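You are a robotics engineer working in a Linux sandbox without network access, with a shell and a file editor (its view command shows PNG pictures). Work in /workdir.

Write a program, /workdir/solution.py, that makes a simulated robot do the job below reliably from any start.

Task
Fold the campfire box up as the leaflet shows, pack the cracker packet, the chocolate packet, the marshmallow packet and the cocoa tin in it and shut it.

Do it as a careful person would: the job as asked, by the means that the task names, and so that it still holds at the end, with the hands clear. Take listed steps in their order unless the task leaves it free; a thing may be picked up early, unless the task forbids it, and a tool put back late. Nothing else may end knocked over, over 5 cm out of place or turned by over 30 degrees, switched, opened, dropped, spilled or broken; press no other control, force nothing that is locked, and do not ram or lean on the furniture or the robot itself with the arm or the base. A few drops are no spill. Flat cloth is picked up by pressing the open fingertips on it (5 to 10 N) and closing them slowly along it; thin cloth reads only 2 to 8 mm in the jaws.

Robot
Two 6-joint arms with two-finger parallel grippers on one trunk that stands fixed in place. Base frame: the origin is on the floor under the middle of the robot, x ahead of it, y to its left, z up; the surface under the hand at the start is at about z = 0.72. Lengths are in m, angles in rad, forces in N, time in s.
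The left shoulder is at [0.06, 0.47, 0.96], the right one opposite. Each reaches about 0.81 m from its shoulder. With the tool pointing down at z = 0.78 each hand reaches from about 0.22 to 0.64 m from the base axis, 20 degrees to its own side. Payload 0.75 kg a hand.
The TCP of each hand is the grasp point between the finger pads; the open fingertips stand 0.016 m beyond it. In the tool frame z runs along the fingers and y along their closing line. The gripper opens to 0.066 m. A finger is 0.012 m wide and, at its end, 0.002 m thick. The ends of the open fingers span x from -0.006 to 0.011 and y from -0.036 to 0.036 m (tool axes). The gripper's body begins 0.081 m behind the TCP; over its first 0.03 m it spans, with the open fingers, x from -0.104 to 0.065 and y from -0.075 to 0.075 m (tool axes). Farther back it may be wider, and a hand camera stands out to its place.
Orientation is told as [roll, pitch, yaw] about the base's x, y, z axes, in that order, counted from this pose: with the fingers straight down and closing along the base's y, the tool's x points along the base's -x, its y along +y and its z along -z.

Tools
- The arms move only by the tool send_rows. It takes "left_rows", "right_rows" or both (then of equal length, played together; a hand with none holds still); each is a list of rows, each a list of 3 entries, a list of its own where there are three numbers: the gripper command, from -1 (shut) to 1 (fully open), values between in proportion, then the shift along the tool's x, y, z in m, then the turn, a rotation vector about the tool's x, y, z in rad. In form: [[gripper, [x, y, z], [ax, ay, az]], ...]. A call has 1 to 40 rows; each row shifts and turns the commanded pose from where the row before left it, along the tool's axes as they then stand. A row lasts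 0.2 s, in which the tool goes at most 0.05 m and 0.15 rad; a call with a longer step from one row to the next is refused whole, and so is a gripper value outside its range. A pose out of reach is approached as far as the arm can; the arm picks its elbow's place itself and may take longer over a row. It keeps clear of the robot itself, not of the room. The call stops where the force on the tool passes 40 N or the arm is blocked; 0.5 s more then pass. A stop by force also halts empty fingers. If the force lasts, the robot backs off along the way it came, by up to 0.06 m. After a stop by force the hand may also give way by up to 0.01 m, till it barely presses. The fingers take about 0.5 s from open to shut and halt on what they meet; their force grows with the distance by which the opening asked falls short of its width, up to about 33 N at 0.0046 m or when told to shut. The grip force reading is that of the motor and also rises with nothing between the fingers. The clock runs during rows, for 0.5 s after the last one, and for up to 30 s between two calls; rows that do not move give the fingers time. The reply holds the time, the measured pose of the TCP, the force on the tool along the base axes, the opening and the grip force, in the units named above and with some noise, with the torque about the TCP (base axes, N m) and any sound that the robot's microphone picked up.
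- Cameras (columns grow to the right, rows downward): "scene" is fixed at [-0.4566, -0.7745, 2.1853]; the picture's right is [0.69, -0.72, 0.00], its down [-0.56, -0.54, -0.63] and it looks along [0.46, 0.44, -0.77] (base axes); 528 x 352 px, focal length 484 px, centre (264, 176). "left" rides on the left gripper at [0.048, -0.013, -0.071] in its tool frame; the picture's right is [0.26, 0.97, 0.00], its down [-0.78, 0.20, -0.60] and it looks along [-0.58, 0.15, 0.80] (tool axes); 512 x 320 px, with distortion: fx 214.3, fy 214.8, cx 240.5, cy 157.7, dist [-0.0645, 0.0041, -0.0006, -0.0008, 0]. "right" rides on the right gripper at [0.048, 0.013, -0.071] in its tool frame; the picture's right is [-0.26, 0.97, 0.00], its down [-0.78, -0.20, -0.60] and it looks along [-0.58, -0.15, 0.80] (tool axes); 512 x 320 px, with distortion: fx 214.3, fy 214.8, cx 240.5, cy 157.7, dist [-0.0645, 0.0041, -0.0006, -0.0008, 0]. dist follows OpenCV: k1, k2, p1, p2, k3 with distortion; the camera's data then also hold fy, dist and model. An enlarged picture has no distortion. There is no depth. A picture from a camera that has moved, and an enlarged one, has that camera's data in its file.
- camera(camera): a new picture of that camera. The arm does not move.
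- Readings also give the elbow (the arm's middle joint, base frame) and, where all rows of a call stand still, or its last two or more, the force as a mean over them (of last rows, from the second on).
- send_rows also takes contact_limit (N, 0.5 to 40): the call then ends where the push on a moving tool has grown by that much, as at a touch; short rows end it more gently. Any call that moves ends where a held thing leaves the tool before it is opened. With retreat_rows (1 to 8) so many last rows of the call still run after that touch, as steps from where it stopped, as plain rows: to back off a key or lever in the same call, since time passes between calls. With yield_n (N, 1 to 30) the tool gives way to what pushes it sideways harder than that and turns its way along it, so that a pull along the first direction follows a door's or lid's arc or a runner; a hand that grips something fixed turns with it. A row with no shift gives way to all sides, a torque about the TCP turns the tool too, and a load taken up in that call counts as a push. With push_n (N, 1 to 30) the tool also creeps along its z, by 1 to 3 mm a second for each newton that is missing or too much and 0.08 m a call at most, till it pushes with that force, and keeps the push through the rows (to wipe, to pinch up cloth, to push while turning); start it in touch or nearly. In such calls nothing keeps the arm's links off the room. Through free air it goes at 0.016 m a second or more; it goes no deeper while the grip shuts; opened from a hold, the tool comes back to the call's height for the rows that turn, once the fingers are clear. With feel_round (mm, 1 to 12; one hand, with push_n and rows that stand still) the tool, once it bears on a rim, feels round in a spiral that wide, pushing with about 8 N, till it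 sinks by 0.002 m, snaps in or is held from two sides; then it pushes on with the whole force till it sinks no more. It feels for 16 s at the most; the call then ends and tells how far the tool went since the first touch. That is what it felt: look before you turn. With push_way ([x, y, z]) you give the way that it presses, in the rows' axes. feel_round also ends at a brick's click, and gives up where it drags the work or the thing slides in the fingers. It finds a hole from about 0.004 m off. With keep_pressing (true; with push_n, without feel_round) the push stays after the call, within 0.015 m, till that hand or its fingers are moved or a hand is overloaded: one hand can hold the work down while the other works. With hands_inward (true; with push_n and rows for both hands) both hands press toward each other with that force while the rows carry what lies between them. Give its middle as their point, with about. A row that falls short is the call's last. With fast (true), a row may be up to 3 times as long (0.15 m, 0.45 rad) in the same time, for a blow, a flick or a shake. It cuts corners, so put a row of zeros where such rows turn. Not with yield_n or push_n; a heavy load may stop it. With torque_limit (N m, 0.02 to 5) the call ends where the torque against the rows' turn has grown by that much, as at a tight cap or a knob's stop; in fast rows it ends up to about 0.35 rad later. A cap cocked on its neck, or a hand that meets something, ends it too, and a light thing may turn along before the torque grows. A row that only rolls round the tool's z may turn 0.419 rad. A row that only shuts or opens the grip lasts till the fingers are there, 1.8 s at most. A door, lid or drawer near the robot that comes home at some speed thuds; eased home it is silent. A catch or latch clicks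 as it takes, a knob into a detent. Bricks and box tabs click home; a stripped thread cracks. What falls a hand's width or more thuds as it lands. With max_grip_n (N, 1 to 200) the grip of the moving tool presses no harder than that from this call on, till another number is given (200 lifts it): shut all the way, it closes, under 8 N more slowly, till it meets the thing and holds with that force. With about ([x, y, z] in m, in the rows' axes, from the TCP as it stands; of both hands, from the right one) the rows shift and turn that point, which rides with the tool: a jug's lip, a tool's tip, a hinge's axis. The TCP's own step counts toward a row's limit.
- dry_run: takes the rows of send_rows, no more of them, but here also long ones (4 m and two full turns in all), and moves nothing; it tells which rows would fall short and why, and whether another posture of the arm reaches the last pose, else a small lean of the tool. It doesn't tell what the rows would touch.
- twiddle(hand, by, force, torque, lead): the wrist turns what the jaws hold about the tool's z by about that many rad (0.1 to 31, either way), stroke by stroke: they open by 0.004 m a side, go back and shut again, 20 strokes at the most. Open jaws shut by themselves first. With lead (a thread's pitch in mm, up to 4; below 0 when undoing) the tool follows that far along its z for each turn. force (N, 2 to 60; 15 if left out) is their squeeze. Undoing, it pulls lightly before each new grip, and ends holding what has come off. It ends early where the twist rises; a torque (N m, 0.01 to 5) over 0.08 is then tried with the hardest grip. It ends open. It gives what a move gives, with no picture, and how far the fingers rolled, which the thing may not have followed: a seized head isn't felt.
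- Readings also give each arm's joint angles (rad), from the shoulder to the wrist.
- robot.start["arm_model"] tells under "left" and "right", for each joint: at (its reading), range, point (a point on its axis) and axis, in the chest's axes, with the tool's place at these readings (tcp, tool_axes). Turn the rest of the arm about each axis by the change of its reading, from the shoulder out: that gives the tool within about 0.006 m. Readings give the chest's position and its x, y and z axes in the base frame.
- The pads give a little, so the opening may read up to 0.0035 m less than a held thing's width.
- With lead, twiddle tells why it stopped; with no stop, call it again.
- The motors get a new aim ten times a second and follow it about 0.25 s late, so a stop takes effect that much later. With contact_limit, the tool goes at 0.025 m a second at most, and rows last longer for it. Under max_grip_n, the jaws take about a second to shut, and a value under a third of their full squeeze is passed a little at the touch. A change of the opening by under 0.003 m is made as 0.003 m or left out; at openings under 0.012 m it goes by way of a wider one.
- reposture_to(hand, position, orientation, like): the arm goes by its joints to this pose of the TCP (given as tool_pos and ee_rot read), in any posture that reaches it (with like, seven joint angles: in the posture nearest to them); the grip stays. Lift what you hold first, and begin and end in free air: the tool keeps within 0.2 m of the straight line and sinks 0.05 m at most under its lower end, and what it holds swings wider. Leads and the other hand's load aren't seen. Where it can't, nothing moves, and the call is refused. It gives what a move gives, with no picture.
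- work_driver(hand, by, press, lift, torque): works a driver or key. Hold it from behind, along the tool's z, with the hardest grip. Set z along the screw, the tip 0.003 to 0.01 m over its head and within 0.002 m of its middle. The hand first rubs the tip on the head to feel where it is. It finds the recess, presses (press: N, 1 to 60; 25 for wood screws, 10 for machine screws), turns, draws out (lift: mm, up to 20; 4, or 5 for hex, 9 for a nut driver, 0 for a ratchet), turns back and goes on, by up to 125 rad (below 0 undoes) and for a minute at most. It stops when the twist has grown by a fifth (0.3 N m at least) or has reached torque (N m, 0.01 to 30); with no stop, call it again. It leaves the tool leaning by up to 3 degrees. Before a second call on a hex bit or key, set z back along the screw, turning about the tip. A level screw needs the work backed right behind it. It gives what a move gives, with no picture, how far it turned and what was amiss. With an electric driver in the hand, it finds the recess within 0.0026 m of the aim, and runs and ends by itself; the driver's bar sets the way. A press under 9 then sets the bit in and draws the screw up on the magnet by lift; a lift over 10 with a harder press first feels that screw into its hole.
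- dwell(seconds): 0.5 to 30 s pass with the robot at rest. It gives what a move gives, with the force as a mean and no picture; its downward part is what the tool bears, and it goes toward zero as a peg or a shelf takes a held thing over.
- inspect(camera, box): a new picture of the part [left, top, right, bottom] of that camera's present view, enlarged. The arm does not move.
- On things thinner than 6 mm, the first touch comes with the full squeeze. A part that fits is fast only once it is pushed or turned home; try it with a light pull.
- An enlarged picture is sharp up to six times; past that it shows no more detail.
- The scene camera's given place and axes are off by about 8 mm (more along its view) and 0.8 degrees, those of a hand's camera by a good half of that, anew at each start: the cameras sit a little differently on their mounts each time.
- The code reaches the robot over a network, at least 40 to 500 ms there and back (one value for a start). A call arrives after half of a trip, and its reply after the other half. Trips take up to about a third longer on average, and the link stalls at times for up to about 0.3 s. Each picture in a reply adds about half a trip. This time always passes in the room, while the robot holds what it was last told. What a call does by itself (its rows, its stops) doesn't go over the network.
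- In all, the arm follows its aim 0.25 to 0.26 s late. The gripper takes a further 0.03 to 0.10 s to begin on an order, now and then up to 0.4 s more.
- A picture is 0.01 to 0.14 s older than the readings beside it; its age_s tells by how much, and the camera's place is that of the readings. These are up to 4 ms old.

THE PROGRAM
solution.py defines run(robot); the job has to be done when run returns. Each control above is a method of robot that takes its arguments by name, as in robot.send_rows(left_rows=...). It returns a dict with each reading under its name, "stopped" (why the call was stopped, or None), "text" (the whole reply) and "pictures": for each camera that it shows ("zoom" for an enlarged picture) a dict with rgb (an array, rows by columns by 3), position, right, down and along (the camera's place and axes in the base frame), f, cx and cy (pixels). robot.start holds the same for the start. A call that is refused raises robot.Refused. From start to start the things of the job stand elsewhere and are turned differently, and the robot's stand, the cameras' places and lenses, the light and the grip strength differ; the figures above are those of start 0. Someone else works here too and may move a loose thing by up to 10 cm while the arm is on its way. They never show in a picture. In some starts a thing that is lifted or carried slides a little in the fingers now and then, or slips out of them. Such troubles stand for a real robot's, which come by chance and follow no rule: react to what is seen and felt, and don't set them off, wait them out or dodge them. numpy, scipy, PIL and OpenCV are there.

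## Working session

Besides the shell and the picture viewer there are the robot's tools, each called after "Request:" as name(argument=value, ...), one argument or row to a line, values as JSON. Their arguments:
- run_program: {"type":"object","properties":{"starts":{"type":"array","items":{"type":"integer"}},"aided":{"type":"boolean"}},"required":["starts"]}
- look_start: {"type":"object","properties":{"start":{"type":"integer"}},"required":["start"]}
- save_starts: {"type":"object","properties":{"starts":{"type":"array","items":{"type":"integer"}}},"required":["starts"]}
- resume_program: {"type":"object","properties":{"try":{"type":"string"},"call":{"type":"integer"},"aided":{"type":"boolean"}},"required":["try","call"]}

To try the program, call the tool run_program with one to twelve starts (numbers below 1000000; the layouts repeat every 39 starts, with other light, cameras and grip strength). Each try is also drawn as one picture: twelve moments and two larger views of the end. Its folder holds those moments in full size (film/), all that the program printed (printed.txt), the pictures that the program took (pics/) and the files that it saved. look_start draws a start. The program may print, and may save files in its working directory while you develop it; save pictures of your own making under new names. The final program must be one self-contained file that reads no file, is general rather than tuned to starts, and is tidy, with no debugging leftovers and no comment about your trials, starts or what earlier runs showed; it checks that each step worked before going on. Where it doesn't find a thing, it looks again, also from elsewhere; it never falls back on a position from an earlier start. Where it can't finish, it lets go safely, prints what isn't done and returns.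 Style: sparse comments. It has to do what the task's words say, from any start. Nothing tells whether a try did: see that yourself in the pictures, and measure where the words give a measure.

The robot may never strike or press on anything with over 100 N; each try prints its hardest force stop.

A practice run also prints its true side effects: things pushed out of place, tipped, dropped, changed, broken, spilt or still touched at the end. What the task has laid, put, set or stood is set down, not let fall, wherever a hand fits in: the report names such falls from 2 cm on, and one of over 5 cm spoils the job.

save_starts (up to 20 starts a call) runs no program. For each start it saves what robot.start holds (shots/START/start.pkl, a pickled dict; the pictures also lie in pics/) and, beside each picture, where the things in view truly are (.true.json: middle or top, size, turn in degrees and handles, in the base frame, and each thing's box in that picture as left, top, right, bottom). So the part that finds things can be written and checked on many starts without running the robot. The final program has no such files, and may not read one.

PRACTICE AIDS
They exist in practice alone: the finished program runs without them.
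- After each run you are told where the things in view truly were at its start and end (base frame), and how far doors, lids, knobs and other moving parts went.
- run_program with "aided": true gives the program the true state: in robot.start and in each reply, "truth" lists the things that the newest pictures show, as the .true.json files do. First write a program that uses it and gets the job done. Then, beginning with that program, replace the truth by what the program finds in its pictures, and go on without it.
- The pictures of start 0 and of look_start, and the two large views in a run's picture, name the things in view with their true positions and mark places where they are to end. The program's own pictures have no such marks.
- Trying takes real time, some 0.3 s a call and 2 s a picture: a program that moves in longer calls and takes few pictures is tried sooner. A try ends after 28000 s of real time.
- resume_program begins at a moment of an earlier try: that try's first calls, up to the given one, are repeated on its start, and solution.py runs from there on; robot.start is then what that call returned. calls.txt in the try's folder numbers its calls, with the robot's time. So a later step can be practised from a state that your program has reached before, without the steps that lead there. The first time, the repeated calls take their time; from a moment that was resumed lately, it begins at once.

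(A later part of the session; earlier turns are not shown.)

Request:
run_program(
  starts=[0,2,4,8,10,11,17,21,22,23,24,25],
  aided=true,
)

```text
start 0: the program ran to its end; ended at 2508 s after 1320 calls; force stops 1, the hardest at 44 N; side effects: none; picture: runs/083_start0/film.png
truly, at the start (base frame, m): campfire box middle [0.374, -0.06, 0.721], turned -22.0 degrees; cracker packet middle [0.483, -0.377, 0.734], turned 34.0 degrees; campfire box inside top [0.375, -0.058, 0.723], turned -22.0 degrees; chocolate packet middle [0.359, -0.451, 0.729], turned -42.0 degrees; marshmallow packet middle [0.601, 0.402, 0.734], turned -150.0 degrees; cocoa tin middle [0.334, 0.291, 0.734], turned 168.0 degrees; campfire box front wall middle [0.333, -0.164, 0.721], turned to -0.0 degrees (shut 90.0, open 0.0); campfire box wall top middle [0.322, -0.19, 0.721], turned to -0.0 degrees (shut 90.0, open 0.0); campfire box inner wall middle [0.312, -0.216, 0.721], turned to -0.0 degrees (shut 90.0, open 0.0); campfire box right front ear middle [0.44, -0.208, 0.721], turned to -0.0 degrees (shut 90.0, open 0.0); campfire box left back ear middle [0.308, 0.087, 0.721], turned to 0.0 degrees (shut 90.0, open 0.0); campfire box back wall middle [0.416, 0.044, 0.721], turned to -0.0 degrees (shut 90.0, open 0.0); campfire box right side middle [0.483, -0.104, 0.721], turned to 0.0 degrees (shut 90.0, open 0.0); campfire box left side middle [0.266, -0.016, 0.721], turned to 0.0 degrees (shut 90.0, open 0.0); campfire box left lid wing middle [0.359, 0.185, 0.721], turned to 0.0 degrees (shut 90.0, open 0.0); campfire box left front ear middle [0.224, -0.121, 0.721], turned to -0.0 degrees (shut 90.0, open 0.0)
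truly, at the end (base frame, m): campfire box middle [0.4, -0.019, 0.721], turned -1.0 degrees; cracker packet middle [0.378, 0.019, 0.737], turned -1.0 degrees; campfire box inside top [0.401, -0.017, 0.723], turned -1.0 degrees; chocolate packet middle [0.43, -0.047, 0.732], turned -1.0 degrees; cocoa tin middle [0.459, 0.013, 0.737], turned 139.0 degrees; scrap tray middle [0.39, 0.94, 0.731], turned 0.0 degrees
truly, parts that move: campfire box front wall turns from 90 (shut) to 0 (open) degrees: -0 at the start, -0.1 to 90.9 on the way, 89.4 at the end; campfire box wall top turns from 90 (shut) to 0 (open) degrees: -0 at the start, -0 to 97.8 on the way, 90.1 at the end; campfire box inner wall turns from 90 (shut) to 0 (open) degrees: -0 at the start, -0 to 110.1 on the way, 89.1 at the end; campfire box right front ear turns from 90 (shut) to 0 (open) degrees: -0 at the start, -26.1 to 172 on the way, 89.6 at the end; campfire box left back ear turns from 90 (shut) to 0 (open) degrees: 0 at the start, -31.2 to 172 on the way, 89.4 at the end; campfire box back wall turns from 90 (shut) to 0 (open) degrees: -0 at the start, -0.4 to 90.5 on the way, 87.6 at the end; campfire box right side turns from 90 (shut) to 0 (open) degrees: 0 at the start, 0 to 147.1 on the way, 89.5 at the end; campfire box left side turns from 90 (shut) to 0 (open) degrees: 0 at the start, 0 to 148.8 on the way, 89.8 at the end

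start 2: the program ran to its end; ended at 2554 s after 1371 calls; force stops 0; side effects: none; picture: runs/083_start2/film.png
truly, at the start (base frame, m): campfire box middle [0.41, -0.009, 0.721], turned -7.0 degrees; cracker packet middle [0.58, -0.298, 0.734], turned 128.0 degrees; campfire box inside top [0.411, -0.008, 0.723], turned -7.0 degrees; chocolate packet middle [0.45, -0.364, 0.729], turned -122.0 degrees; marshmallow packet middle [0.596, 0.399, 0.734], turned -98.0 degrees; cocoa tin middle [0.402, 0.413, 0.734], turned 51.0 degrees; campfire box lid flap middle [0.448, 0.309, 0.721], turned to 0.0 degrees (shut 90.0, open 0.0); campfire box lid middle [0.436, 0.207, 0.721], turned to 0.0 degrees (shut 90.0, open 0.0); campfire box left lid wing middle [0.331, 0.223, 0.721], turned to 0.0 degrees (shut 90.0, open 0.0); campfire box left front ear middle [0.282, -0.107, 0.721], turned to -0.0 degrees (shut 90.0, open 0.0); campfire box right lid wing middle [0.542, 0.198, 0.721], turned to 0.0 degrees (shut 90.0, open 0.0); campfire box wall top middle [0.394, -0.149, 0.721], turned to -0.0 degrees (shut 90.0, open 0.0); campfire box front wall middle [0.398, -0.12, 0.721], turned to -0.0 degrees (shut 90.0, open 0.0); campfire box inner wall middle [0.391, -0.176, 0.721], turned to -0.0 degrees (shut 90.0, open 0.0); campfire box back wall middle [0.423, 0.102, 0.721], turned to -0.0 degrees (shut 90.0, open 0.0); campfire box left side middle [0.295, 0.004, 0.721], turned to 0.0 degrees (shut 90.0, open 0.0)
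truly, at the end (base frame, m): campfire box middle [0.405, -0.011, 0.721], turned 0.0 degrees; cracker packet middle [0.381, 0.028, 0.737], turned -177.0 degrees; campfire box inside top [0.405, -0.009, 0.723], turned 0.0 degrees; chocolate packet middle [0.434, -0.038, 0.732], turned 180.0 degrees; cocoa tin middle [0.46, 0.026, 0.737], turned -10.0 degrees; campfire box left side middle [0.313, -0.011, 0.747], turned to 89.9 degrees (shut 90.0, open 0.0); campfire box left lid wing middle [0.319, -0.007, 0.751], turned to 93.4 degrees (shut 90.0, open 0.0); campfire box wall top middle [0.405, -0.095, 0.771], turned to 90.8 degrees (shut 90.0, open 0.0); campfire box front wall middle [0.405, -0.098, 0.747], turned to 89.4 degrees (shut 90.0, open 0.0); campfire box inner wall middle [0.405, -0.091, 0.747], turned to 88.3 degrees (shut 90.0, open 0.0); campfire box lid flap middle [0.405, -0.086, 0.748], turned to 86.4 degrees (shut 90.0, open 0.0); campfire box lid middle [0.405, -0.004, 0.77], turned to 93.3 degrees (shut 90.0, open 0.0)
truly, parts that move: campfire box lid flap turns from 90 (shut) to 0 (open) degrees: 0 at the start, 0 to 107.1 on the way, 86.4 at the end; campfire box lid turns from 90 (shut) to 0 (open) degrees: 0 at the start, -0.1 to 93.3 on the way, 93.3 at the end; campfire box left lid wing turns from 90 (shut) to 0 (open) degrees: 0 at the start, 0 to 156.9 on the way, 93.4 at the end; campfire box left front ear turns from 90 (shut) to 0 (open) degrees: -0 at the start, -53.8 to 160.4 on the way, 89.6 at the end; campfire box right lid wing turns from 90 (shut) to 0 (open) degrees: 0 at the start, 0 to 160.1 on the way, 95.3 at the end; campfire box wall top turns from 90 (shut) to 0 (open) degrees: -0 at the start, -0.1 to 98 on the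 way, 90.8 at the end; campfire box front wall turns from 90 (shut) to 0 (open) degrees: -0 at the start, -0 to 90.6 on the way, 89.4 at the end; campfire box inner wall turns from 90 (shut) to 0 (open) degrees: -0 at the start, -0 to 110.3 on the way, 88.3 at the end

start 4: the program ran to its end; ended at 2692 s after 1423 calls; force stops 1, the hardest at 43 N; side effects: none; picture: runs/083_start4/film.png
truly, at the start (base frame, m): campfire box middle [0.396, -0.025, 0.721], turned 34.0 degrees; cracker packet middle [0.367, -0.263, 0.734], turned 38.0 degrees; campfire box inside top [0.395, -0.024, 0.723], turned 34.0 degrees; chocolate packet middle [0.543, -0.365, 0.729], turned -56.0 degrees; marshmallow packet middle [0.511, 0.453, 0.734], turned -20.0 degrees; cocoa tin middle [0.454, 0.54, 0.734], turned 96.0 degrees; campfire box left side middle [0.299, -0.09, 0.721], turned to 0.0 degrees (shut 90.0, open 0.0); campfire box right lid wing middle [0.362, 0.218, 0.721], turned to 0.0 degrees (shut 90.0, open 0.0); campfire box left front ear middle [0.361, -0.184, 0.721], turned to -0.0 degrees (shut 90.0, open 0.0); campfire box lid middle [0.275, 0.157, 0.721], turned to -0.0 degrees (shut 90.0, open 0.0); campfire box right back ear middle [0.432, 0.132, 0.721], turned to 0.0 degrees (shut 90.0, open 0.0); campfire box front wall middle [0.458, -0.119, 0.721], turned to -0.0 degrees (shut 90.0, open 0.0); campfire box left back ear middle [0.237, 0.003, 0.721], turned to 0.0 degrees (shut 90.0, open 0.0); campfire box wall top middle [0.473, -0.142, 0.721], turned to -0.0 degrees (shut 90.0, open 0.0); campfire box lid flap middle [0.219, 0.242, 0.721], turned to 0.0 degrees (shut 90.0, open 0.0); campfire box back wall middle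 [0.334, 0.068, 0.721], turned to -0.0 degrees (shut 90.0, open 0.0)
truly, at the end (base frame, m): campfire box middle [0.416, -0.024, 0.721], turned 1.0 degrees; cracker packet middle [0.388, 0.015, 0.737], turned 7.0 degrees; campfire box inside top [0.416, -0.023, 0.723], turned 1.0 degrees; chocolate packet middle [0.446, -0.049, 0.732], turned 2.0 degrees; cocoa tin middle [0.468, 0.012, 0.737], turned 34.0 degrees; campfire box left back ear middle [0.351, 0.058, 0.747], turned to 89.4 degrees (shut 90.0, open 0.0); long log middle [0.344, -0.89, 0.729], turned 0.0 degrees; campfire box left side middle [0.325, -0.026, 0.747], turned to 89.8 degrees (shut 90.0, open 0.0); campfire box back wall middle [0.414, 0.063, 0.747], turned to 87.5 degrees (shut 90.0, open 0.0); long log middle [0.344, -0.941, 0.729], turned 0.0 degrees; short log middle [0.525, -0.89, 0.729], turned 0.0 degrees; campfire box lid middle [0.416, -0.017, 0.771], turned to 92.5 degrees (shut 90.0, open 0.0)
truly, parts that move: campfire box left side turns from 90 (shut) to 0 (open) degrees: 0 at the start, 0 to 149.9 on the way, 89.8 at the end; campfire box right lid wing turns from 90 (shut) to 0 (open) degrees: 0 at the start, 0 to 158 on the way, 93.2 at the end; campfire box left front ear turns from 90 (shut) to 0 (open) degrees: -0 at the start, -35.7 to 162.6 on the way, 89.6 at the end; campfire box lid turns from 90 (shut) to 0 (open) degrees: -0 at the start, -1.3 to 92.5 on the way, 92.5 at the end; campfire box right back ear turns from 90 (shut) to 0 (open) degrees: 0 at the start, -75 to 172 on the way, 89.5 at the end; campfire box front wall turns from 90 (shut) to 0 (open) degrees: -0 at the start, -0.1 to 90.6 on the way, 89.4 at the end; campfire box left back ear turns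 from 90 (shut) to 0 (open) degrees: 0 at the start, -36.2 to 166.1 on the way, 89.4 at the end; campfire box wall top turns from 90 (shut) to 0 (open) degrees: -0 at the start, -0 to 98.2 on the way, 89.8 at the end

start 8: the program ran to its end; ended at 3002 s after 1632 calls; force stops 0; side effects: none; picture: runs/083_start8/film.png
truly, at the start (base frame, m): campfire box middle [0.393, -0.123, 0.721], turned 13.0 degrees; cracker packet middle [0.719, -0.278, 0.734], turned 130.0 degrees; campfire box inside top [0.393, -0.122, 0.723], turned 13.0 degrees; chocolate packet middle [0.38, -0.412, 0.729], turned 127.0 degrees; marshmallow packet middle [0.505, 0.335, 0.734], turned 131.0 degrees; cocoa tin middle [0.321, 0.338, 0.734], turned 108.0 degrees; campfire box lid middle [0.344, 0.089, 0.721], turned to 0.0 degrees (shut 90.0, open 0.0); campfire box back wall middle [0.368, -0.015, 0.721], turned to -0.0 degrees (shut 90.0, open 0.0); campfire box left lid wing middle [0.239, 0.068, 0.721], turned to 0.0 degrees (shut 90.0, open 0.0); campfire box lid flap middle [0.321, 0.189, 0.721], turned to 0.0 degrees (shut 90.0, open 0.0); campfire box right lid wing middle [0.447, 0.116, 0.721], turned to 0.0 degrees (shut 90.0, open 0.0); campfire box left back ear middle [0.254, -0.041, 0.721], turned to 0.0 degrees (shut 90.0, open 0.0); campfire box left side middle [0.279, -0.15, 0.721], turned to 0.0 degrees (shut 90.0, open 0.0); campfire box right back ear middle [0.481, 0.011, 0.721], turned to 0.0 degrees (shut 90.0, open 0.0); campfire box left front ear middle [0.305, -0.259, 0.721], turned to -0.0 degrees (shut 90.0, open 0.0); campfire box front wall middle [0.418, -0.232, 0.721], turned to -0.0 degrees (shut 90.0, open 0.0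)
truly, at the end (base frame, m): campfire box middle [0.399, -0.016, 0.721], turned 1.0 degrees; cracker packet middle [0.373, 0.018, 0.737], turned 2.0 degrees; campfire box inside top [0.399, -0.014, 0.723], turned 1.0 degrees; chocolate packet middle [0.431, -0.041, 0.732], turned -178.0 degrees; marshmallow packet middle [0.355, -0.049, 0.737], turned 1.0 degrees; cocoa tin middle [0.453, 0.02, 0.737], turned 49.0 degrees
truly, parts that move: campfire box lid turns from 90 (shut) to 0 (open) degrees: 0 at the start, -1.3 to 93.2 on the way, 93.2 at the end; campfire box back wall turns from 90 (shut) to 0 (open) degrees: -0 at the start, -0.8 to 90.5 on the way, 87.5 at the end; campfire box left lid wing turns from 90 (shut) to 0 (open) degrees: 0 at the start, 0 to 155.4 on the way, 92.5 at the end; campfire box lid flap turns from 90 (shut) to 0 (open) degrees: 0 at the start, 0 to 113.1 on the way, 86.5 at the end; campfire box right lid wing turns from 90 (shut) to 0 (open) degrees: 0 at the start, 0 to 156.7 on the way, 93.3 at the end; campfire box left back ear turns from 90 (shut) to 0 (open) degrees: 0 at the start, -45.3 to 169.9 on the way, 89.4 at the end; campfire box left side turns from 90 (shut) to 0 (open) degrees: 0 at the start, 0 to 152.3 on the way, 89.8 at the end; campfire box right back ear turns from 90 (shut) to 0 (open) degrees: 0 at the start, -73.4 to 172 on the way, 89.4 at the end

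start 10: the program ran to its end; ended at 2462 s after 1129 calls; force stops 2, the hardest at 42 N; side effects: none; picture: runs/083_start10/film.png
truly, at the start (base frame, m): campfire box middle [0.377, -0.041, 0.721], turned -5.0 degrees; cracker packet middle [0.684, -0.338, 0.734], turned 48.0 degrees; campfire box inside top [0.378, -0.039, 0.723], turned -5.0 degrees; chocolate packet middle [0.376, -0.333, 0.729], turned 48.0 degrees; marshmallow packet middle [0.522, 0.396, 0.734], turned 176.0 degrees; cocoa tin middle [0.31, 0.348, 0.734], turned -38.0 degrees; campfire box inner wall middle [0.362, -0.208, 0.721], turned to -0.0 degrees (shut 90.0, open 0.0); campfire box wall top middle [0.364, -0.18, 0.721], turned to -0.0 degrees (shut 90.0, open 0.0); campfire box front wall middle [0.367, -0.152, 0.721], turned to -0.0 degrees (shut 90.0, open 0.0); campfire box right front ear middle [0.483, -0.164, 0.721], turned to -0.0 degrees (shut 90.0, open 0.0); campfire box left lid wing middle [0.292, 0.19, 0.721], turned to 0.0 degrees (shut 90.0, open 0.0); campfire box left back ear middle [0.272, 0.081, 0.721], turned to 0.0 degrees (shut 90.0, open 0.0); campfire box back wall middle [0.388, 0.07, 0.721], turned to -0.0 degrees (shut 90.0, open 0.0); campfire box lid middle [0.398, 0.176, 0.721], turned to 0.0 degrees (shut 90.0, open 0.0); campfire box right side middle [0.494, -0.052, 0.721], turned to 0.0 degrees (shut 90.0, open 0.0); campfire box left side middle [0.261, -0.03, 0.721], turned to 0.0 degrees (shut 90.0, open 0.0)
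truly, at the end (base frame, m): campfire box middle [0.396, -0.008, 0.722], turned 0.0 degrees; cracker packet middle [0.684, -0.338, 0.734], turned 48.0 degrees; campfire box inside top [0.396, -0.006, 0.723], turned 0.0 degrees; chocolate packet middle [0.423, -0.444, 0.729], turned 40.0 degrees; marshmallow packet middle [0.42, 0.444, 0.734], turned -180.0 degrees; campfire box left lid wing middle [0.31, 0.214, 0.741], turned to 93.9 degrees (shut 90.0, open 0.0); campfire box left back ear middle [0.332, 0.078, 0.747], turned to 83.8 degrees (shut 90.0, open 0.0); campfire box left side middle [0.304, -0.008, 0.747], turned to 89.3 degrees (shut 90.0, open 0.0); campfire box lid middle [0.396, 0.21, 0.721], turned to 0.0 degrees (shut 90.0, open 0.0); campfire box lid flap middle [0.396, 0.304, 0.738], turned to 54.1 degrees (shut 90.0, open 0.0); campfire box back wall middle [0.396, 0.104, 0.722], turned to -0.0 degrees (shut 90.0, open 0.0)
truly, parts that move: campfire box inner wall turns from 90 (shut) to 0 (open) degrees: -0 at the start, -0.4 to 109 on the way, 89.6 at the end; campfire box wall top turns from 90 (shut) to 0 (open) degrees: -0 at the start, -0 to 97.5 on the way, 89.6 at the end; campfire box front wall turns from 90 (shut) to 0 (open) degrees: -0 at the start, -0.1 to 90.8 on the way, 89.4 at the end; campfire box right front ear turns from 90 (shut) to 0 (open) degrees: -0 at the start, -48.6 to 172 on the way, 89.6 at the end; campfire box left lid wing turns from 90 (shut) to 0 (open) degrees: 0 at the start, 0 to 157.2 on the way, 93.9 at the end; campfire box left back ear turns from 90 (shut) to 0 (open) degrees: 0 at the start, -22.5 to 163.5 on the way, 83.8 at the end; campfire box back wall turns from 90 (shut) to 0 (open) degrees: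 -0 at the start, -0.9 to 3.5 on the way, -0 at the end; campfire box lid turns from 90 (shut) to 0 (open) degrees: 0 at the start, -0.1 to 0.2 on the way, 0 at the end

start 11: the program ran to its end; ended at 2538 s after 1268 calls; force stops 2, the hardest at 44 N; side effects: none; picture: runs/083_start11/film.png
truly, at the start (base frame, m): campfire box middle [0.351, 0.007, 0.721], turned -37.0 degrees; cracker packet middle [0.515, -0.317, 0.734], turned -17.0 degrees; campfire box inside top [0.352, 0.008, 0.723], turned -37.0 degrees; chocolate packet middle [0.338, -0.41, 0.729], turned -110.0 degrees; marshmallow packet middle [0.292, 0.389, 0.734], turned 37.0 degrees; cocoa tin middle [0.427, 0.345, 0.734], turned -83.0 degrees; campfire box front wall middle [0.284, -0.082, 0.721], turned to -0.0 degrees (shut 90.0, open 0.0); campfire box wall top middle [0.267, -0.105, 0.721], turned to -0.0 degrees (shut 90.0, open 0.0); campfire box right front ear middle [0.377, -0.153, 0.721], turned to -0.0 degrees (shut 90.0, open 0.0); campfire box inner wall middle [0.25, -0.127, 0.721], turned to -0.0 degrees (shut 90.0, open 0.0); campfire box left back ear middle [0.324, 0.166, 0.721], turned to 0.0 degrees (shut 90.0, open 0.0); campfire box right side middle [0.444, -0.063, 0.721], turned to 0.0 degrees (shut 90.0, open 0.0); campfire box left side middle [0.258, 0.077, 0.721], turned to 0.0 degrees (shut 90.0, open 0.0); campfire box back wall middle [0.418, 0.097, 0.721], turned to -0.0 degrees (shut 90.0, open 0.0); campfire box left front ear middle [0.19, -0.013, 0.721], turned to -0.0 degrees (shut 90.0, open 0.0); campfire box left lid wing middle [0.399, 0.248, 0.721], turned to 0.0 degrees (shut 90.0, open 0.0)
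truly, at the end (base frame, m): campfire box middle [0.402, -0.009, 0.722], turned 0.0 degrees; cracker packet middle [0.45, -0.448, 0.734], turned 0.0 degrees; campfire box inside top [0.402, -0.008, 0.723], turned 0.0 degrees; chocolate packet middle [0.309, -0.416, 0.729], turned -140.0 degrees; marshmallow packet middle [0.414, 0.443, 0.734], turned 0.0 degrees; cocoa tin middle [0.412, 0.533, 0.734], turned -82.0 degrees; campfire box lid flap middle [0.403, 0.311, 0.722], turned to 0.0 degrees (shut 90.0, open 0.0); long log middle [0.294, -0.94, 0.729], turned 0.0 degrees; campfire box left lid wing middle [0.296, 0.212, 0.722], turned to 0.1 degrees (shut 90.0, open 0.0); campfire box lid middle [0.403, 0.209, 0.721], turned to -0.0 degrees (shut 90.0, open 0.0)
truly, parts that move: campfire box front wall turns from 90 (shut) to 0 (open) degrees: -0 at the start, -0.1 to 90.6 on the way, 89.5 at the end; campfire box wall top turns from 90 (shut) to 0 (open) degrees: -0 at the start, -0 to 98.4 on the way, 93.9 at the end; campfire box right front ear turns from 90 (shut) to 0 (open) degrees: -0 at the start, -71.9 to 172 on the way, 89.6 at the end; campfire box inner wall turns from 90 (shut) to 0 (open) degrees: -0 at the start, -0.3 to 109.2 on the way, 85.2 at the end; campfire box left back ear turns from 90 (shut) to 0 (open) degrees: 0 at the start, -58.7 to 163.2 on the way, 84.1 at the end; campfire box right side turns from 90 (shut) to 0 (open) degrees: 0 at the start, 0 to 160.5 on the way, 89.8 at the end; campfire box left side turns from 90 (shut) to 0 (open) degrees: 0 at the start, 0 to 156.2 on the way, 89.9 at the end; campfire box back wall turns from 90 (shut) to 0 (open) degrees: -0 at the start, -1 to 8.5 on the way, -0 at the end

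start 17: the program ran to its end; ended at 2321 s after 1202 calls; force stops 0; side effects: none; picture: runs/083_start17/film.png
truly, at the start (base frame, m): campfire box middle [0.449, -0.212, 0.721], turned 2.0 degrees; cracker packet middle [0.315, -0.426, 0.734], turned -164.0 degrees; campfire box inside top [0.449, -0.21, 0.723], turned 2.0 degrees; chocolate packet middle [0.459, -0.536, 0.729], turned 66.0 degrees; marshmallow packet middle [0.367, 0.191, 0.734], turned 79.0 degrees; cocoa tin middle [0.273, 0.277, 0.734], turned -155.0 degrees; campfire box left front ear middle [0.336, -0.328, 0.721], turned to -0.0 degrees (shut 90.0, open 0.0); campfire box inner wall middle [0.454, -0.38, 0.721], turned to -0.0 degrees (shut 90.0, open 0.0); campfire box wall top middle [0.453, -0.352, 0.721], turned to -0.0 degrees (shut 90.0, open 0.0); campfire box front wall middle [0.452, -0.324, 0.721], turned to -0.0 degrees (shut 90.0, open 0.0); campfire box left side middle [0.332, -0.215, 0.721], turned to 0.0 degrees (shut 90.0, open 0.0); campfire box right front ear middle [0.569, -0.321, 0.721], turned to -0.0 degrees (shut 90.0, open 0.0); campfire box left lid wing middle [0.336, 0.006, 0.721], turned to 0.0 degrees (shut 90.0, open 0.0); campfire box right side middle [0.566, -0.209, 0.721], turned to 0.0 degrees (shut 90.0, open 0.0); campfire box left back ear middle [0.329, -0.104, 0.721], turned to 0.0 degrees (shut 90.0, open 0.0); campfire box lid middle [0.443, 0.006, 0.721], turned to 0.0 degrees (shut 90.0, open 0.0)
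truly, at the end (base frame, m): campfire box middle [0.399, -0.015, 0.721], turned -1.0 degrees; cracker packet middle [0.375, 0.022, 0.737], turned 179.0 degrees; campfire box inside top [0.399, -0.013, 0.723], turned -1.0 degrees; chocolate packet middle [0.428, -0.042, 0.732], turned 0.0 degrees; cocoa tin middle [0.455, 0.021, 0.737], turned 115.0 degrees; campfire box left back ear middle [0.337, 0.07, 0.747], turned to 89.4 degrees (shut 90.0, open 0.0); campfire box left lid wing middle [0.312, -0.009, 0.751], turned to 91.5 degrees (shut 90.0, open 0.0); campfire box left side middle [0.307, -0.013, 0.747], turned to 89.9 degrees (shut 90.0, open 0.0); campfire box back wall middle [0.4, 0.073, 0.747], turned to 87.5 degrees (shut 90.0, open 0.0); campfire box lid middle [0.399, -0.008, 0.771], turned to 93.1 degrees (shut 90.0, open 0.0)
truly, parts that move: campfire box left front ear turns from 90 (shut) to 0 (open) degrees: -0 at the start, -55.6 to 158.1 on the way, 89.6 at the end; campfire box inner wall turns from 90 (shut) to 0 (open) degrees: -0 at the start, -0.1 to 109.2 on the way, 87.6 at the end; campfire box wall top turns from 90 (shut) to 0 (open) degrees: -0 at the start, -0 to 98.3 on the way, 91.5 at the end; campfire box front wall turns from 90 (shut) to 0 (open) degrees: -0 at the start, -0.1 to 90.6 on the way, 89.4 at the end; campfire box left side turns from 90 (shut) to 0 (open) degrees: 0 at the start, 0 to 155.3 on the way, 89.9 at the end; campfire box right front ear turns from 90 (shut) to 0 (open) degrees: -0 at the start, -32.8 to 172 on the way, 89.6 at the end; campfire box left lid wing turns from 90 (shut) to 0 (open) degrees: 0 at the start, 0 to 153.9 on the way, 91.5 at the end; campfire box right side turns from 90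 (shut) to 0 (open) degrees: 0 at the start, 0 to 149.4 on the way, 89.5 at the end

start 21: the program ran to its end; ended at 2643 s after 1333 calls; force stops 0; side effects: none; picture: runs/083_start21/film.png
truly, at the start (base frame, m): campfire box middle [0.413, -0.077, 0.721], turned 7.0 degrees; cracker packet middle [0.683, -0.37, 0.734], turned 39.0 degrees; campfire box inside top [0.413, -0.076, 0.723], turned 7.0 degrees; chocolate packet middle [0.454, -0.346, 0.729], turned -92.0 degrees; marshmallow packet middle [0.404, 0.392, 0.734], turned -12.0 degrees; cocoa tin middle [0.524, 0.312, 0.734], turned 164.0 degrees; campfire box left lid wing middle [0.279, 0.129, 0.721], turned to 0.0 degrees (shut 90.0, open 0.0); campfire box lid middle [0.385, 0.139, 0.721], turned to 0.0 degrees (shut 90.0, open 0.0); campfire box front wall middle [0.427, -0.188, 0.721], turned to -0.0 degrees (shut 90.0, open 0.0); campfire box left front ear middle [0.311, -0.204, 0.721], turned to -0.0 degrees (shut 90.0, open 0.0); campfire box wall top middle [0.431, -0.216, 0.721], turned to -0.0 degrees (shut 90.0, open 0.0); campfire box inner wall middle [0.434, -0.244, 0.721], turned to -0.0 degrees (shut 90.0, open 0.0); campfire box back wall middle [0.399, 0.034, 0.721], turned to -0.0 degrees (shut 90.0, open 0.0); campfire box left back ear middle [0.283, 0.018, 0.721], turned to 0.0 degrees (shut 90.0, open 0.0); campfire box lid flap middle [0.372, 0.24, 0.721], turned to 0.0 degrees (shut 90.0, open 0.0); campfire box left side middle [0.297, -0.092, 0.721], turned to 0.0 degrees (shut 90.0, open 0.0)
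truly, at the end (base frame, m): campfire box middle [0.401, -0.008, 0.721], turned 2.0 degrees; cracker packet middle [0.375, 0.028, 0.737], turned 4.0 degrees; campfire box inside top [0.401, -0.006, 0.723], turned 2.0 degrees; chocolate packet middle [0.436, -0.032, 0.732], turned -178.0 degrees; marshmallow packet middle [0.359, -0.042, 0.737], turned -179.0 degrees; cocoa tin middle [0.454, 0.028, 0.737], turned 104.0 degrees
truly, parts that move: campfire box left lid wing turns from 90 (shut) to 0 (open) degrees: 0 at the start, 0 to 157.4 on the way, 93.9 at the end; campfire box lid turns from 90 (shut) to 0 (open) degrees: 0 at the start, 0 to 92.5 on the way, 92.5 at the end; campfire box front wall turns from 90 (shut) to 0 (open) degrees: -0 at the start, -0.1 to 90.7 on the way, 89.4 at the end; campfire box left front ear turns from 90 (shut) to 0 (open) degrees: -0 at the start, -55.7 to 164.7 on the way, 89.6 at the end; campfire box wall top turns from 90 (shut) to 0 (open) degrees: -0 at the start, -0 to 98 on the way, 89.3 at the end; campfire box inner wall turns from 90 (shut) to 0 (open) degrees: -0 at the start, -0.1 to 109.2 on the way, 89.8 at the end; campfire box back wall turns from 90 (shut) to 0 (open) degrees: -0 at the start, -0.6 to 90.5 on the way, 87.5 at the end; campfire box left back ear turns from 90 (shut) to 0 (open) degrees: 0 at the start, -56.1 to 166.7 on the way, 89.4 at the end

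start 22: the program ran to its end; ended at 2568 s after 1383 calls; force stops 1, the hardest at 40 N; side effects: none; picture: runs/083_start22/film.png
truly, at the start (base frame, m): campfire box middle [0.448, -0.009, 0.721], turned -16.0 degrees; cracker packet middle [0.609, -0.299, 0.734], turned -127.0 degrees; campfire box inside top [0.448, -0.007, 0.723], turned -16.0 degrees; chocolate packet middle [0.373, -0.283, 0.729], turned 161.0 degrees; marshmallow packet middle [0.427, 0.408, 0.734], turned 63.0 degrees; cocoa tin middle [0.338, 0.205, 0.734], turned -164.0 degrees; campfire box left back ear middle [0.367, 0.131, 0.721], turned to 0.0 degrees (shut 90.0, open 0.0); campfire box left side middle [0.336, 0.024, 0.721], turned to 0.0 degrees (shut 90.0, open 0.0); campfire box left lid wing middle [0.408, 0.234, 0.721], turned to 0.0 degrees (shut 90.0, open 0.0); campfire box back wall middle [0.479, 0.098, 0.721], turned to -0.0 degrees (shut 90.0, open 0.0); campfire box left front ear middle [0.304, -0.084, 0.721], turned to -0.0 degrees (shut 90.0, open 0.0); campfire box inner wall middle [0.4, -0.17, 0.721], turned to -0.0 degrees (shut 90.0, open 0.0); campfire box wall top middle [0.408, -0.143, 0.721], turned to -0.0 degrees (shut 90.0, open 0.0); campfire box lid middle [0.51, 0.2, 0.721], turned to 0.0 degrees (shut 90.0, open 0.0); campfire box front wall middle [0.416, -0.116, 0.721], turned to -0.0 degrees (shut 90.0, open 0.0); campfire box lid flap middle [0.538, 0.298, 0.721], turned to 0.0 degrees (shut 90.0, open 0.0)
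truly, at the end (base frame, m): campfire box middle [0.406, -0.01, 0.721], turned -1.0 degrees; cracker packet middle [0.38, 0.026, 0.737], turned 180.0 degrees; campfire box inside top [0.406, -0.009, 0.723], turned -1.0 degrees; chocolate packet middle [0.435, -0.039, 0.732], turned 180.0 degrees; cocoa tin middle [0.46, 0.023, 0.737], turned -104.0 degrees; campfire box left back ear middle [0.343, 0.074, 0.747], turned to 89.4 degrees (shut 90.0, open 0.0); campfire box back wall middle [0.407, 0.077, 0.747], turned to 87.5 degrees (shut 90.0, open 0.0); long log middle [0.294, -0.94, 0.729], turned 0.0 degrees; campfire box lid middle [0.406, -0.003, 0.771], turned to 92.6 degrees (shut 90.0, open 0.0)
truly, parts that move: campfire box left back ear turns from 90 (shut) to 0 (open) degrees: 0 at the start, -54.9 to 161.1 on the way, 89.4 at the end; campfire box left side turns from 90 (shut) to 0 (open) degrees: 0 at the start, 0 to 155 on the way, 89.6 at the end; campfire box left lid wing turns from 90 (shut) to 0 (open) degrees: 0 at the start, 0 to 148.1 on the way, 87.9 at the end; campfire box back wall turns from 90 (shut) to 0 (open) degrees: -0 at the start, -1 to 90.5 on the way, 87.5 at the end; campfire box left front ear turns from 90 (shut) to 0 (open) degrees: -0 at the start, -54.5 to 162 on the way, 89.6 at the end; campfire box inner wall turns from 90 (shut) to 0 (open) degrees: -0 at the start, -0.1 to 109.5 on the way, 85.9 at the end; campfire box wall top turns from 90 (shut) to 0 (open) degrees: -0 at the start, -0.1 to 98 on the way, 93.3 at the end; campfire box lid turns from 90 (shut) to 0 (open) degrees: 0 at the start, -0.2 to 92.6 on the way, 92.6 at the end

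start 23: the program ran to its end; ended at 3682 s after 1896 calls; force stops 0; side effects: none; picture: runs/083_start23/film.png
truly, at the start (base frame, m): campfire box middle [0.433, -0.18, 0.721], turned 12.0 degrees; cracker packet middle [0.62, -0.39, 0.734], turned -171.0 degrees; campfire box inside top [0.433, -0.178, 0.723], turned 12.0 degrees; chocolate packet middle [0.348, -0.451, 0.729], turned -152.0 degrees; marshmallow packet middle [0.496, 0.197, 0.734], turned 70.0 degrees; cocoa tin middle [0.378, 0.217, 0.734], turned -47.0 degrees; campfire box inner wall middle [0.469, -0.344, 0.721], turned to -0.0 degrees (shut 90.0, open 0.0); campfire box wall top middle [0.463, -0.317, 0.721], turned to -0.0 degrees (shut 90.0, open 0.0); campfire box left front ear middle [0.344, -0.315, 0.721], turned to -0.0 degrees (shut 90.0, open 0.0); campfire box front wall middle [0.457, -0.289, 0.721], turned to -0.0 degrees (shut 90.0, open 0.0); campfire box lid middle [0.386, 0.033, 0.721], turned to 0.0 degrees (shut 90.0, open 0.0); campfire box left lid wing middle [0.281, 0.014, 0.721], turned to 0.0 degrees (shut 90.0, open 0.0); campfire box back wall middle [0.409, -0.071, 0.721], turned to -0.0 degrees (shut 90.0, open 0.0); campfire box lid flap middle [0.364, 0.133, 0.721], turned to 0.0 degrees (shut 90.0, open 0.0); campfire box left back ear middle [0.295, -0.096, 0.721], turned to 0.0 degrees (shut 90.0, open 0.0); campfire box right lid wing middle [0.489, 0.059, 0.721], turned to 0.0 degrees (shut 90.0, open 0.0)
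truly, at the end (base frame, m): campfire box middle [0.399, -0.046, 0.721], turned -4.0 degrees; cracker packet middle [0.375, -0.003, 0.737], turned -179.0 degrees; chocolate packet middle [0.425, -0.076, 0.732], turned 177.0 degrees; cocoa tin middle [0.454, -0.015, 0.737], turned -110.0 degrees; campfire box left side middle [0.308, -0.04, 0.747], turned to 89.8 degrees (shut 90.0, open 0.0); campfire box left lid wing middle [0.314, -0.037, 0.75], turned to 94.9 degrees (shut 90.0, open 0.0); campfire box wall top middle [0.394, -0.129, 0.771], turned to 94.7 degrees (shut 90.0, open 0.0); campfire box front wall middle [0.394, -0.133, 0.747], turned to 89.5 degrees (shut 90.0, open 0.0); campfire box inner wall middle [0.394, -0.126, 0.746], turned to 85.5 degrees (shut 90.0, open 0.0); campfire box lid flap middle [0.394, -0.122, 0.747], turned to 84.6 degrees (shut 90.0, open 0.0); scrap tray middle [0.44, 0.89, 0.731], turned 0.0 degrees; campfire box lid middle [0.399, -0.039, 0.769], turned to 93.9 degrees (shut 90.0, open 0.0); campfire box right front ear middle [0.456, -0.133, 0.747], turned to 89.6 degrees (shut 90.0, open 0.0)
truly, parts that move: campfire box inner wall turns from 90 (shut) to 0 (open) degrees: -0 at the start, -0 to 109.5 on the way, 85.5 at the end; campfire box wall top turns from 90 (shut) to 0 (open) degrees: -0 at the start, -0 to 98.3 on the way, 94.7 at the end; campfire box left front ear turns from 90 (shut) to 0 (open) degrees: -0 at the start, -59.1 to 160.3 on the way, 89.6 at the end; campfire box front wall turns from 90 (shut) to 0 (open) degrees: -0 at the start, -0.1 to 90.6 on the way, 89.5 at the end; campfire box lid turns from 90 (shut) to 0 (open) degrees: 0 at the start, -1.2 to 93.9 on the way, 93.9 at the end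; campfire box left lid wing turns from 90 (shut) to 0 (open) degrees: 0 at the start, 0 to 159.5 on the way, 94.9 at the end; campfire box back wall turns from 90 (shut) to 0 (open) degrees: -0 at the start, -0.7 to 90.5 on the way, 87.6 at the end; campfire box lid flap turns from 90 (shut) to 0 (open) degrees: 0 at the start, 0 to 106.9 on the way, 84.6 at the end

start 24: the program ran to its end; ended at 3213 s after 1527 calls; force stops 4, the hardest at 40 N; side effects: none; picture: runs/083_start24/film.png
truly, at the start (base frame, m): campfire box middle [0.46, -0.153, 0.721], turned 11.0 degrees; cracker packet middle [0.534, -0.449, 0.734], turned 62.0 degrees; campfire box inside top [0.46, -0.151, 0.723], turned 11.0 degrees; chocolate packet middle [0.405, -0.446, 0.729], turned 59.0 degrees; marshmallow packet middle [0.545, 0.243, 0.734], turned 174.0 degrees; cocoa tin middle [0.404, 0.264, 0.734], turned 13.0 degrees; campfire box left lid wing middle [0.314, 0.045, 0.721], turned to 0.0 degrees (shut 90.0, open 0.0); campfire box lid middle [0.42, 0.062, 0.721], turned to 0.0 degrees (shut 90.0, open 0.0); campfire box left front ear middle [0.366, -0.285, 0.721], turned to -0.0 degrees (shut 90.0, open 0.0); campfire box wall top middle [0.486, -0.291, 0.721], turned to -0.0 degrees (shut 90.0, open 0.0); campfire box inner wall middle [0.491, -0.318, 0.721], turned to -0.0 degrees (shut 90.0, open 0.0); campfire box front wall middle [0.481, -0.263, 0.721], turned to -0.0 degrees (shut 90.0, open 0.0); campfire box lid flap middle [0.401, 0.162, 0.721], turned to 0.0 degrees (shut 90.0, open 0.0); campfire box left back ear middle [0.325, -0.065, 0.721], turned to 0.0 degrees (shut 90.0, open 0.0); campfire box back wall middle [0.439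, -0.043, 0.721], turned to -0.0 degrees (shut 90.0, open 0.0); campfire box left side middle [0.345, -0.174, 0.721], turned to 0.0 degrees (shut 90.0, open 0.0)
truly, at the end (base frame, m): campfire box middle [0.417, -0.011, 0.721], turned -1.0 degrees; cracker packet middle [0.393, 0.026, 0.737], turned -2.0 degrees; campfire box inside top [0.417, -0.01, 0.723], turned -1.0 degrees; chocolate packet middle [0.448, -0.038, 0.732], turned -2.0 degrees; cocoa tin middle [0.471, 0.02, 0.737], turned -54.0 degrees
truly, parts that move: campfire box left lid wing turns from 90 (shut) to 0 (open) degrees: 0 at the start, 0 to 160.8 on the way, 95.8 at the end; campfire box lid turns from 90 (shut) to 0 (open) degrees: 0 at the start, -1.2 to 93.7 on the way, 93.7 at the end; campfire box left front ear turns from 90 (shut) to 0 (open) degrees: -0 at the start, -51.8 to 163.5 on the way, 89.6 at the end; campfire box wall top turns from 90 (shut) to 0 (open) degrees: -0 at the start, -0 to 98.2 on the way, 94.1 at the end; campfire box inner wall turns from 90 (shut) to 0 (open) degrees: -0 at the start, -0 to 109.8 on the way, 85.1 at the end; campfire box front wall turns from 90 (shut) to 0 (open) degrees: -0 at the start, -0.1 to 90.6 on the way, 89.5 at the end; campfire box lid flap turns from 90 (shut) to 0 (open) degrees: 0 at the start, 0 to 107.5 on the way, 86 at the end; campfire box left back ear turns from 90 (shut) to 0 (open) degrees: 0 at the start, -52.2 to 164.7 on the way, 89.4 at the end

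start 25: the program ran to its end; ended at 1970 s after 1026 calls; force stops 0; side effects: none; picture: runs/083_start25/film.png
truly, at the start (base frame, m): campfire box middle [0.418, 0.075, 0.721], turned -25.0 degrees; cracker packet middle [0.647, -0.273, 0.734], turned -175.0 degrees; campfire box inside top [0.418, 0.077, 0.723], turned -25.0 degrees; chocolate packet middle [0.495, -0.23, 0.729], turned -138.0 degrees; marshmallow packet middle [0.656, 0.471, 0.734], turned 42.0 degrees; cocoa tin middle [0.414, 0.443, 0.734], turned 9.0 degrees; campfire box inner wall middle [0.347, -0.078, 0.721], turned to -0.0 degrees (shut 90.0, open 0.0); campfire box left front ear middle [0.265, 0.022, 0.721], turned to -0.0 degrees (shut 90.0, open 0.0); campfire box wall top middle [0.359, -0.052, 0.721], turned to -0.0 degrees (shut 90.0, open 0.0); campfire box front wall middle [0.371, -0.026, 0.721], turned to -0.0 degrees (shut 90.0, open 0.0); campfire box left lid wing middle [0.414, 0.321, 0.721], turned to 0.0 degrees (shut 90.0, open 0.0); campfire box lid middle [0.509, 0.273, 0.721], turned to 0.0 degrees (shut 90.0, open 0.0); campfire box left back ear middle [0.359, 0.225, 0.721], turned to 0.0 degrees (shut 90.0, open 0.0); campfire box back wall middle [0.465, 0.176, 0.721], turned to -0.0 degrees (shut 90.0, open 0.0); campfire box left side middle [0.312, 0.124, 0.721], turned to 0.0 degrees (shut 90.0, open 0.0); campfire box lid flap middle [0.552, 0.366, 0.721], turned to 0.0 degrees (shut 90.0, open 0.0)
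truly, at the end (base frame, m): campfire box middle [0.405, -0.019, 0.721], turned -1.0 degrees; cracker packet middle [0.384, 0.021, 0.737], turned 179.0 degrees; campfire box inside top [0.405, -0.017, 0.723], turned -1.0 degrees; chocolate packet middle [0.435, -0.046, 0.732], turned 178.0 degrees; marshmallow packet middle [0.358, -0.049, 0.737], turned -2.0 degrees; cocoa tin middle [0.462, 0.014, 0.737], turned -23.0 degrees; campfire box left back ear middle [0.344, 0.066, 0.747], turned to 89.4 degrees (shut 90.0, open 0.0); campfire box left lid wing middle [0.32, -0.013, 0.751], turned to 94.0 degrees (shut 90.0, open 0.0); long log middle [0.394, -0.89, 0.729], turned 0.0 degrees; campfire box left side middle [0.314, -0.017, 0.747], turned to 89.9 degrees (shut 90.0, open 0.0); campfire box back wall middle [0.407, 0.069, 0.747], turned to 87.6 degrees (shut 90.0, open 0.0); long log middle [0.394, -0.941, 0.729], turned 0.0 degrees; campfire box lid middle [0.405, -0.012, 0.77], turned to 93.5 degrees (shut 90.0, open 0.0)
truly, parts that move: campfire box inner wall turns from 90 (shut) to 0 (open) degrees: -0 at the start, -0 to 109.3 on the way, 86.6 at the end; campfire box left front ear turns from 90 (shut) to 0 (open) degrees: -0 at the start, -38.9 to 156.2 on the way, 89.6 at the end; campfire box wall top turns from 90 (shut) to 0 (open) degrees: -0 at the start, -0 to 98.2 on the way, 92.6 at the end; campfire box front wall turns from 90 (shut) to 0 (open) degrees: -0 at the start, -0.1 to 90.8 on the way, 89.4 at the end; campfire box left lid wing turns from 90 (shut) to 0 (open) degrees: 0 at the start, 0 to 159 on the way, 94 at the end; campfire box lid turns from 90 (shut) to 0 (open) degrees: 0 at the start, -1.1 to 93.5 on the way,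 93.5 at the end; campfire box left back ear turns from 90 (shut) to 0 (open) degrees: 0 at the start, -39.4 to 171.2 on the way, 89.4 at the end; campfire box back wall turns from 90 (shut) to 0 (open) degrees: -0 at the start, -0.4 to 90.5 on the way, 87.6 at the end
```

```bash
cd /workdir; dev/st 083
```

```text
083_start0: survey 37;make_room 91;raise_sides 499;tuck_ears 550;lock_front 656;crease_lid 1113;fill 1245;shut 1320;
083_start10: survey 37;make_room 100;raise_sides 492;tuck_ears 545;lock_front 702;crease_lid 1059;trouble fill Failed('no pose within reach');trouble fill Failed('cannot take the cracker packet');trouble fill Failed('cannot take the cracker packet');trouble fill Failed('cannot take the cracker packet');GAVE UP fill cannot take the cracker packet;
083_start11: survey 37;make_room 112;raise_sides 543;tuck_ears 594;trouble lock_front Failed('the box has moved');trouble lock_front Failed('the tabs do not click home');trouble lock_front Failed('the tabs do not click home');trouble lock_front Failed('the tabs do not click home');GAVE UP lock_front the tabs do not click home;
083_start17: survey 37;make_room 94;raise_sides 456;tuck_ears 507;lock_front 613;crease_lid 988;fill 1127;shut 1202;
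083_start2: survey 37;make_room 74;trouble raise_sides Failed("cannot fold ('side', 1)");raise_sides 638;tuck_ears 689;lock_front 814;crease_lid 1166;fill 1296;shut 1371;
083_start21: survey 37;make_room 92;raise_sides 520;tuck_ears 571;lock_front 688;crease_lid 1029;trouble fill Failed('cannot take the cracker packet');trouble fill Failed('cannot take the cracker packet');fill 1258;shut 1333;
083_start22: survey 48;make_room 105;raise_sides 478;tuck_ears 529;lock_front 662;crease_lid 1158;fill 1308;shut 1383;
083_start23: survey 37;make_room 55;trouble raise_sides Failed("cannot fold ('side', -1)");trouble raise_sides Failed("cannot fold ('side', 1)");raise_sides 934;tuck_ears 985;lock_front 1102;crease_lid 1482;fill 1610;trouble shut Failed('the lid does not stay shut');trouble shut Failed('the lid does not stay shut');trouble shut Failed('the lid does not stay shut');trouble shut Failed('the lid does not stay shut');GAVE UP shut the lid does not stay shut;
083_start24: survey 37;make_room 55;trouble raise_sides Failed("cannot fold ('side', 1)");trouble raise_sides Failed("cannot fold ('side', 1)");raise_sides 835;tuck_ears 886;lock_front 996;crease_lid 1292;fill 1452;shut 1527;
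083_start25: survey 37;make_room 64;raise_sides 393;tuck_ears 444;lock_front 564;crease_lid 830;fill 951;shut 1026;
083_start4: survey 37;make_room 73;raise_sides 766;tuck_ears 817;lock_front 937;crease_lid 1240;fill 1348;shut 1423;
083_start8: survey 37;make_room 73;raise_sides 600;tuck_ears 651;lock_front 786;crease_lid 1423;fill 1557;shut 1632;
```

```bash
cd /workdir
F='s/ e\[[^]]*\]//g; s/ T[-0-9.]+//; s/ (lbe|rbe|ls|rs|lfe|rfe|lw|rw|lf|llw|rlw|flap)=[-0-9]+//g'; grep -n -E "click|trouble|vacant front " runs/083_start11/out.txt | sed -E "$F" | cut -c1-200; echo; awk '/CHECKPOINT fill/{p=1} p' runs/083_start23/out.txt | grep -E "VIEW|trouble" | sed -E 's/ (lbe|rbe|ls|rs|lfe|rfe|lw|rw|llw|rlw|front|top|inner|fw|iw|wt)=[-0-9]+//g' | cut -c1-150
```

```text
721:NOTE vacant front 298 38 200
722:NOTE vacant front 298 38 200
739:#724 1513 trace r A[-21.9 49.9 -12.0] B[20.7 40.9] o43.6 S1 F[8 4 2] fw=90 iw=100 wt=80 b[6 -21 3]  ['heard: click, click']
762:NOTE vacant front 298 2 294
763:NOTE vacant front 298 2 294
772:NOTE trouble lock_front Failed('the box has moved')
808:NOTE vacant front 298 297 0
819:NOTE vacant front 298 298 0
850:NOTE vacant front 298 298 0
861:NOTE vacant front 298 298 0
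897:NOTE vacant front 298 298 0
908:NOTE vacant front 298 298 0
936:NOTE vacant front 298 298 0
947:NOTE vacant front 298 298 0
948:NOTE trouble lock_front Failed('the tabs do not click home')
980:NOTE vacant front 298 298 0
991:NOTE vacant front 298 298 0
1019:NOTE vacant front 298 298 0
1030:NOTE vacant front 298 298 0
1065:NOTE vacant front 298 298 0
1076:NOTE vacant front 298 298 0
1104:NOTE vacant front 298 298 0
1115:NOTE vacant front 298 298 0
1116:NOTE trouble lock_front Failed('the tabs do not click home')
1148:NOTE vacant front 298 298 0
1159:NOTE vacant front 298 298 0
1187:NOTE vacant front 298 298 0
1198:NOTE vacant front 298 298 0
1233:NOTE vacant front 298 298 0
1244:NOTE vacant front 299 299 0
1272:NOTE vacant front 300 300 0
1283:NOTE vacant front 298 298 0
1284:NOTE trouble lock_front Failed('the tabs do not click home')
1289:NOTE GAVE UP lock_front the tabs do not click home

  VIEW 1611 scene ok n284 1.00 flap=52 | lf=53 b[7 1 0]
  VIEW 1613 right ok n62 1.00 lid=2 flap=53 | b[7 -1 0]
  VIEW 1618 left ok n46 1.00 lid=2 flap=53 | lf=53 b[7 2 1]
  VIEW 1660 right ok n56 0.98 back=90 lid=67 flap=53 | bw=90 l=67 lf=50 b[9 -1 -0]
  VIEW 1685 scene ok n264 0.97 back=88 lid=84 flap=53 | l=94 lf=86 b[7 1 0]
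NOTE trouble shut Failed('the lid does not stay shut')
  VIEW 1686 scene ok n277 0.99 back=87 lid=85 flap=53 | l=94 lf=86 b[7 1 0]
  VIEW 1687 scene ok n266 0.98 back=88 lid=85 flap=53 | l=94 lf=86 b[7 1 0]
  VIEW 1689 right ok n43 1.00 back=87 lid=85 flap=59 | l=94 lf=86 b[7 -1 0]
  VIEW 1730 right ok n57 1.00 back=91 lid=68 flap=59 | bw=88 l=94 lf=86 b[8 0 0]
  VIEW 1755 scene ok n265 0.98 back=88 lid=84 flap=59 | l=94 lf=86 b[8 1 -0]
NOTE trouble shut Failed('the lid does not stay shut')
  VIEW 1756 scene ok n278 0.99 back=88 lid=85 flap=59 | l=94 lf=86 b[8 1 -0]
  VIEW 1757 scene ok n266 0.98 back=88 lid=84 flap=59 | l=94 lf=86 b[8 1 -0]
  VIEW 1759 right ok n42 1.00 back=88 lid=84 flap=61 | l=94 lf=86 b[7 -0 -0]
  VIEW 1800 right ok n56 1.00 back=91 lid=68 flap=61 | bw=88 l=94 lf=85 b[9 1 -0]
  VIEW 1825 scene ok n249 0.97 back=88 lid=83 flap=60 | l=94 lf=85 b[8 1 -0]
NOTE trouble shut Failed('the lid does not stay shut')
  VIEW 1826 scene ok n266 0.98 back=87 lid=84 flap=60 | l=94 lf=85 b[8 1 -0]
  VIEW 1827 scene ok n255 0.98 back=88 lid=83 flap=60 | l=94 lf=85 b[7 1 0]
  VIEW 1829 right ok n41 1.00 back=88 lid=83 flap=60 | l=94 lf=85 b[8 0 0]
  VIEW 1870 right ok n56 1.00 back=91 lid=68 flap=60 | bw=88 l=94 lf=85 b[9 0 0]
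  VIEW 1895 scene ok n233 0.97 back=88 lid=82 flap=60 | l=94 lf=85 b[7 1 -1]
NOTE trouble shut Failed('the lid does not stay shut')
  VIEW 1896 scene ok n238 0.98 back=87 lid=83 flap=60 | l=94 lf=85 b[7 1 -1]
```

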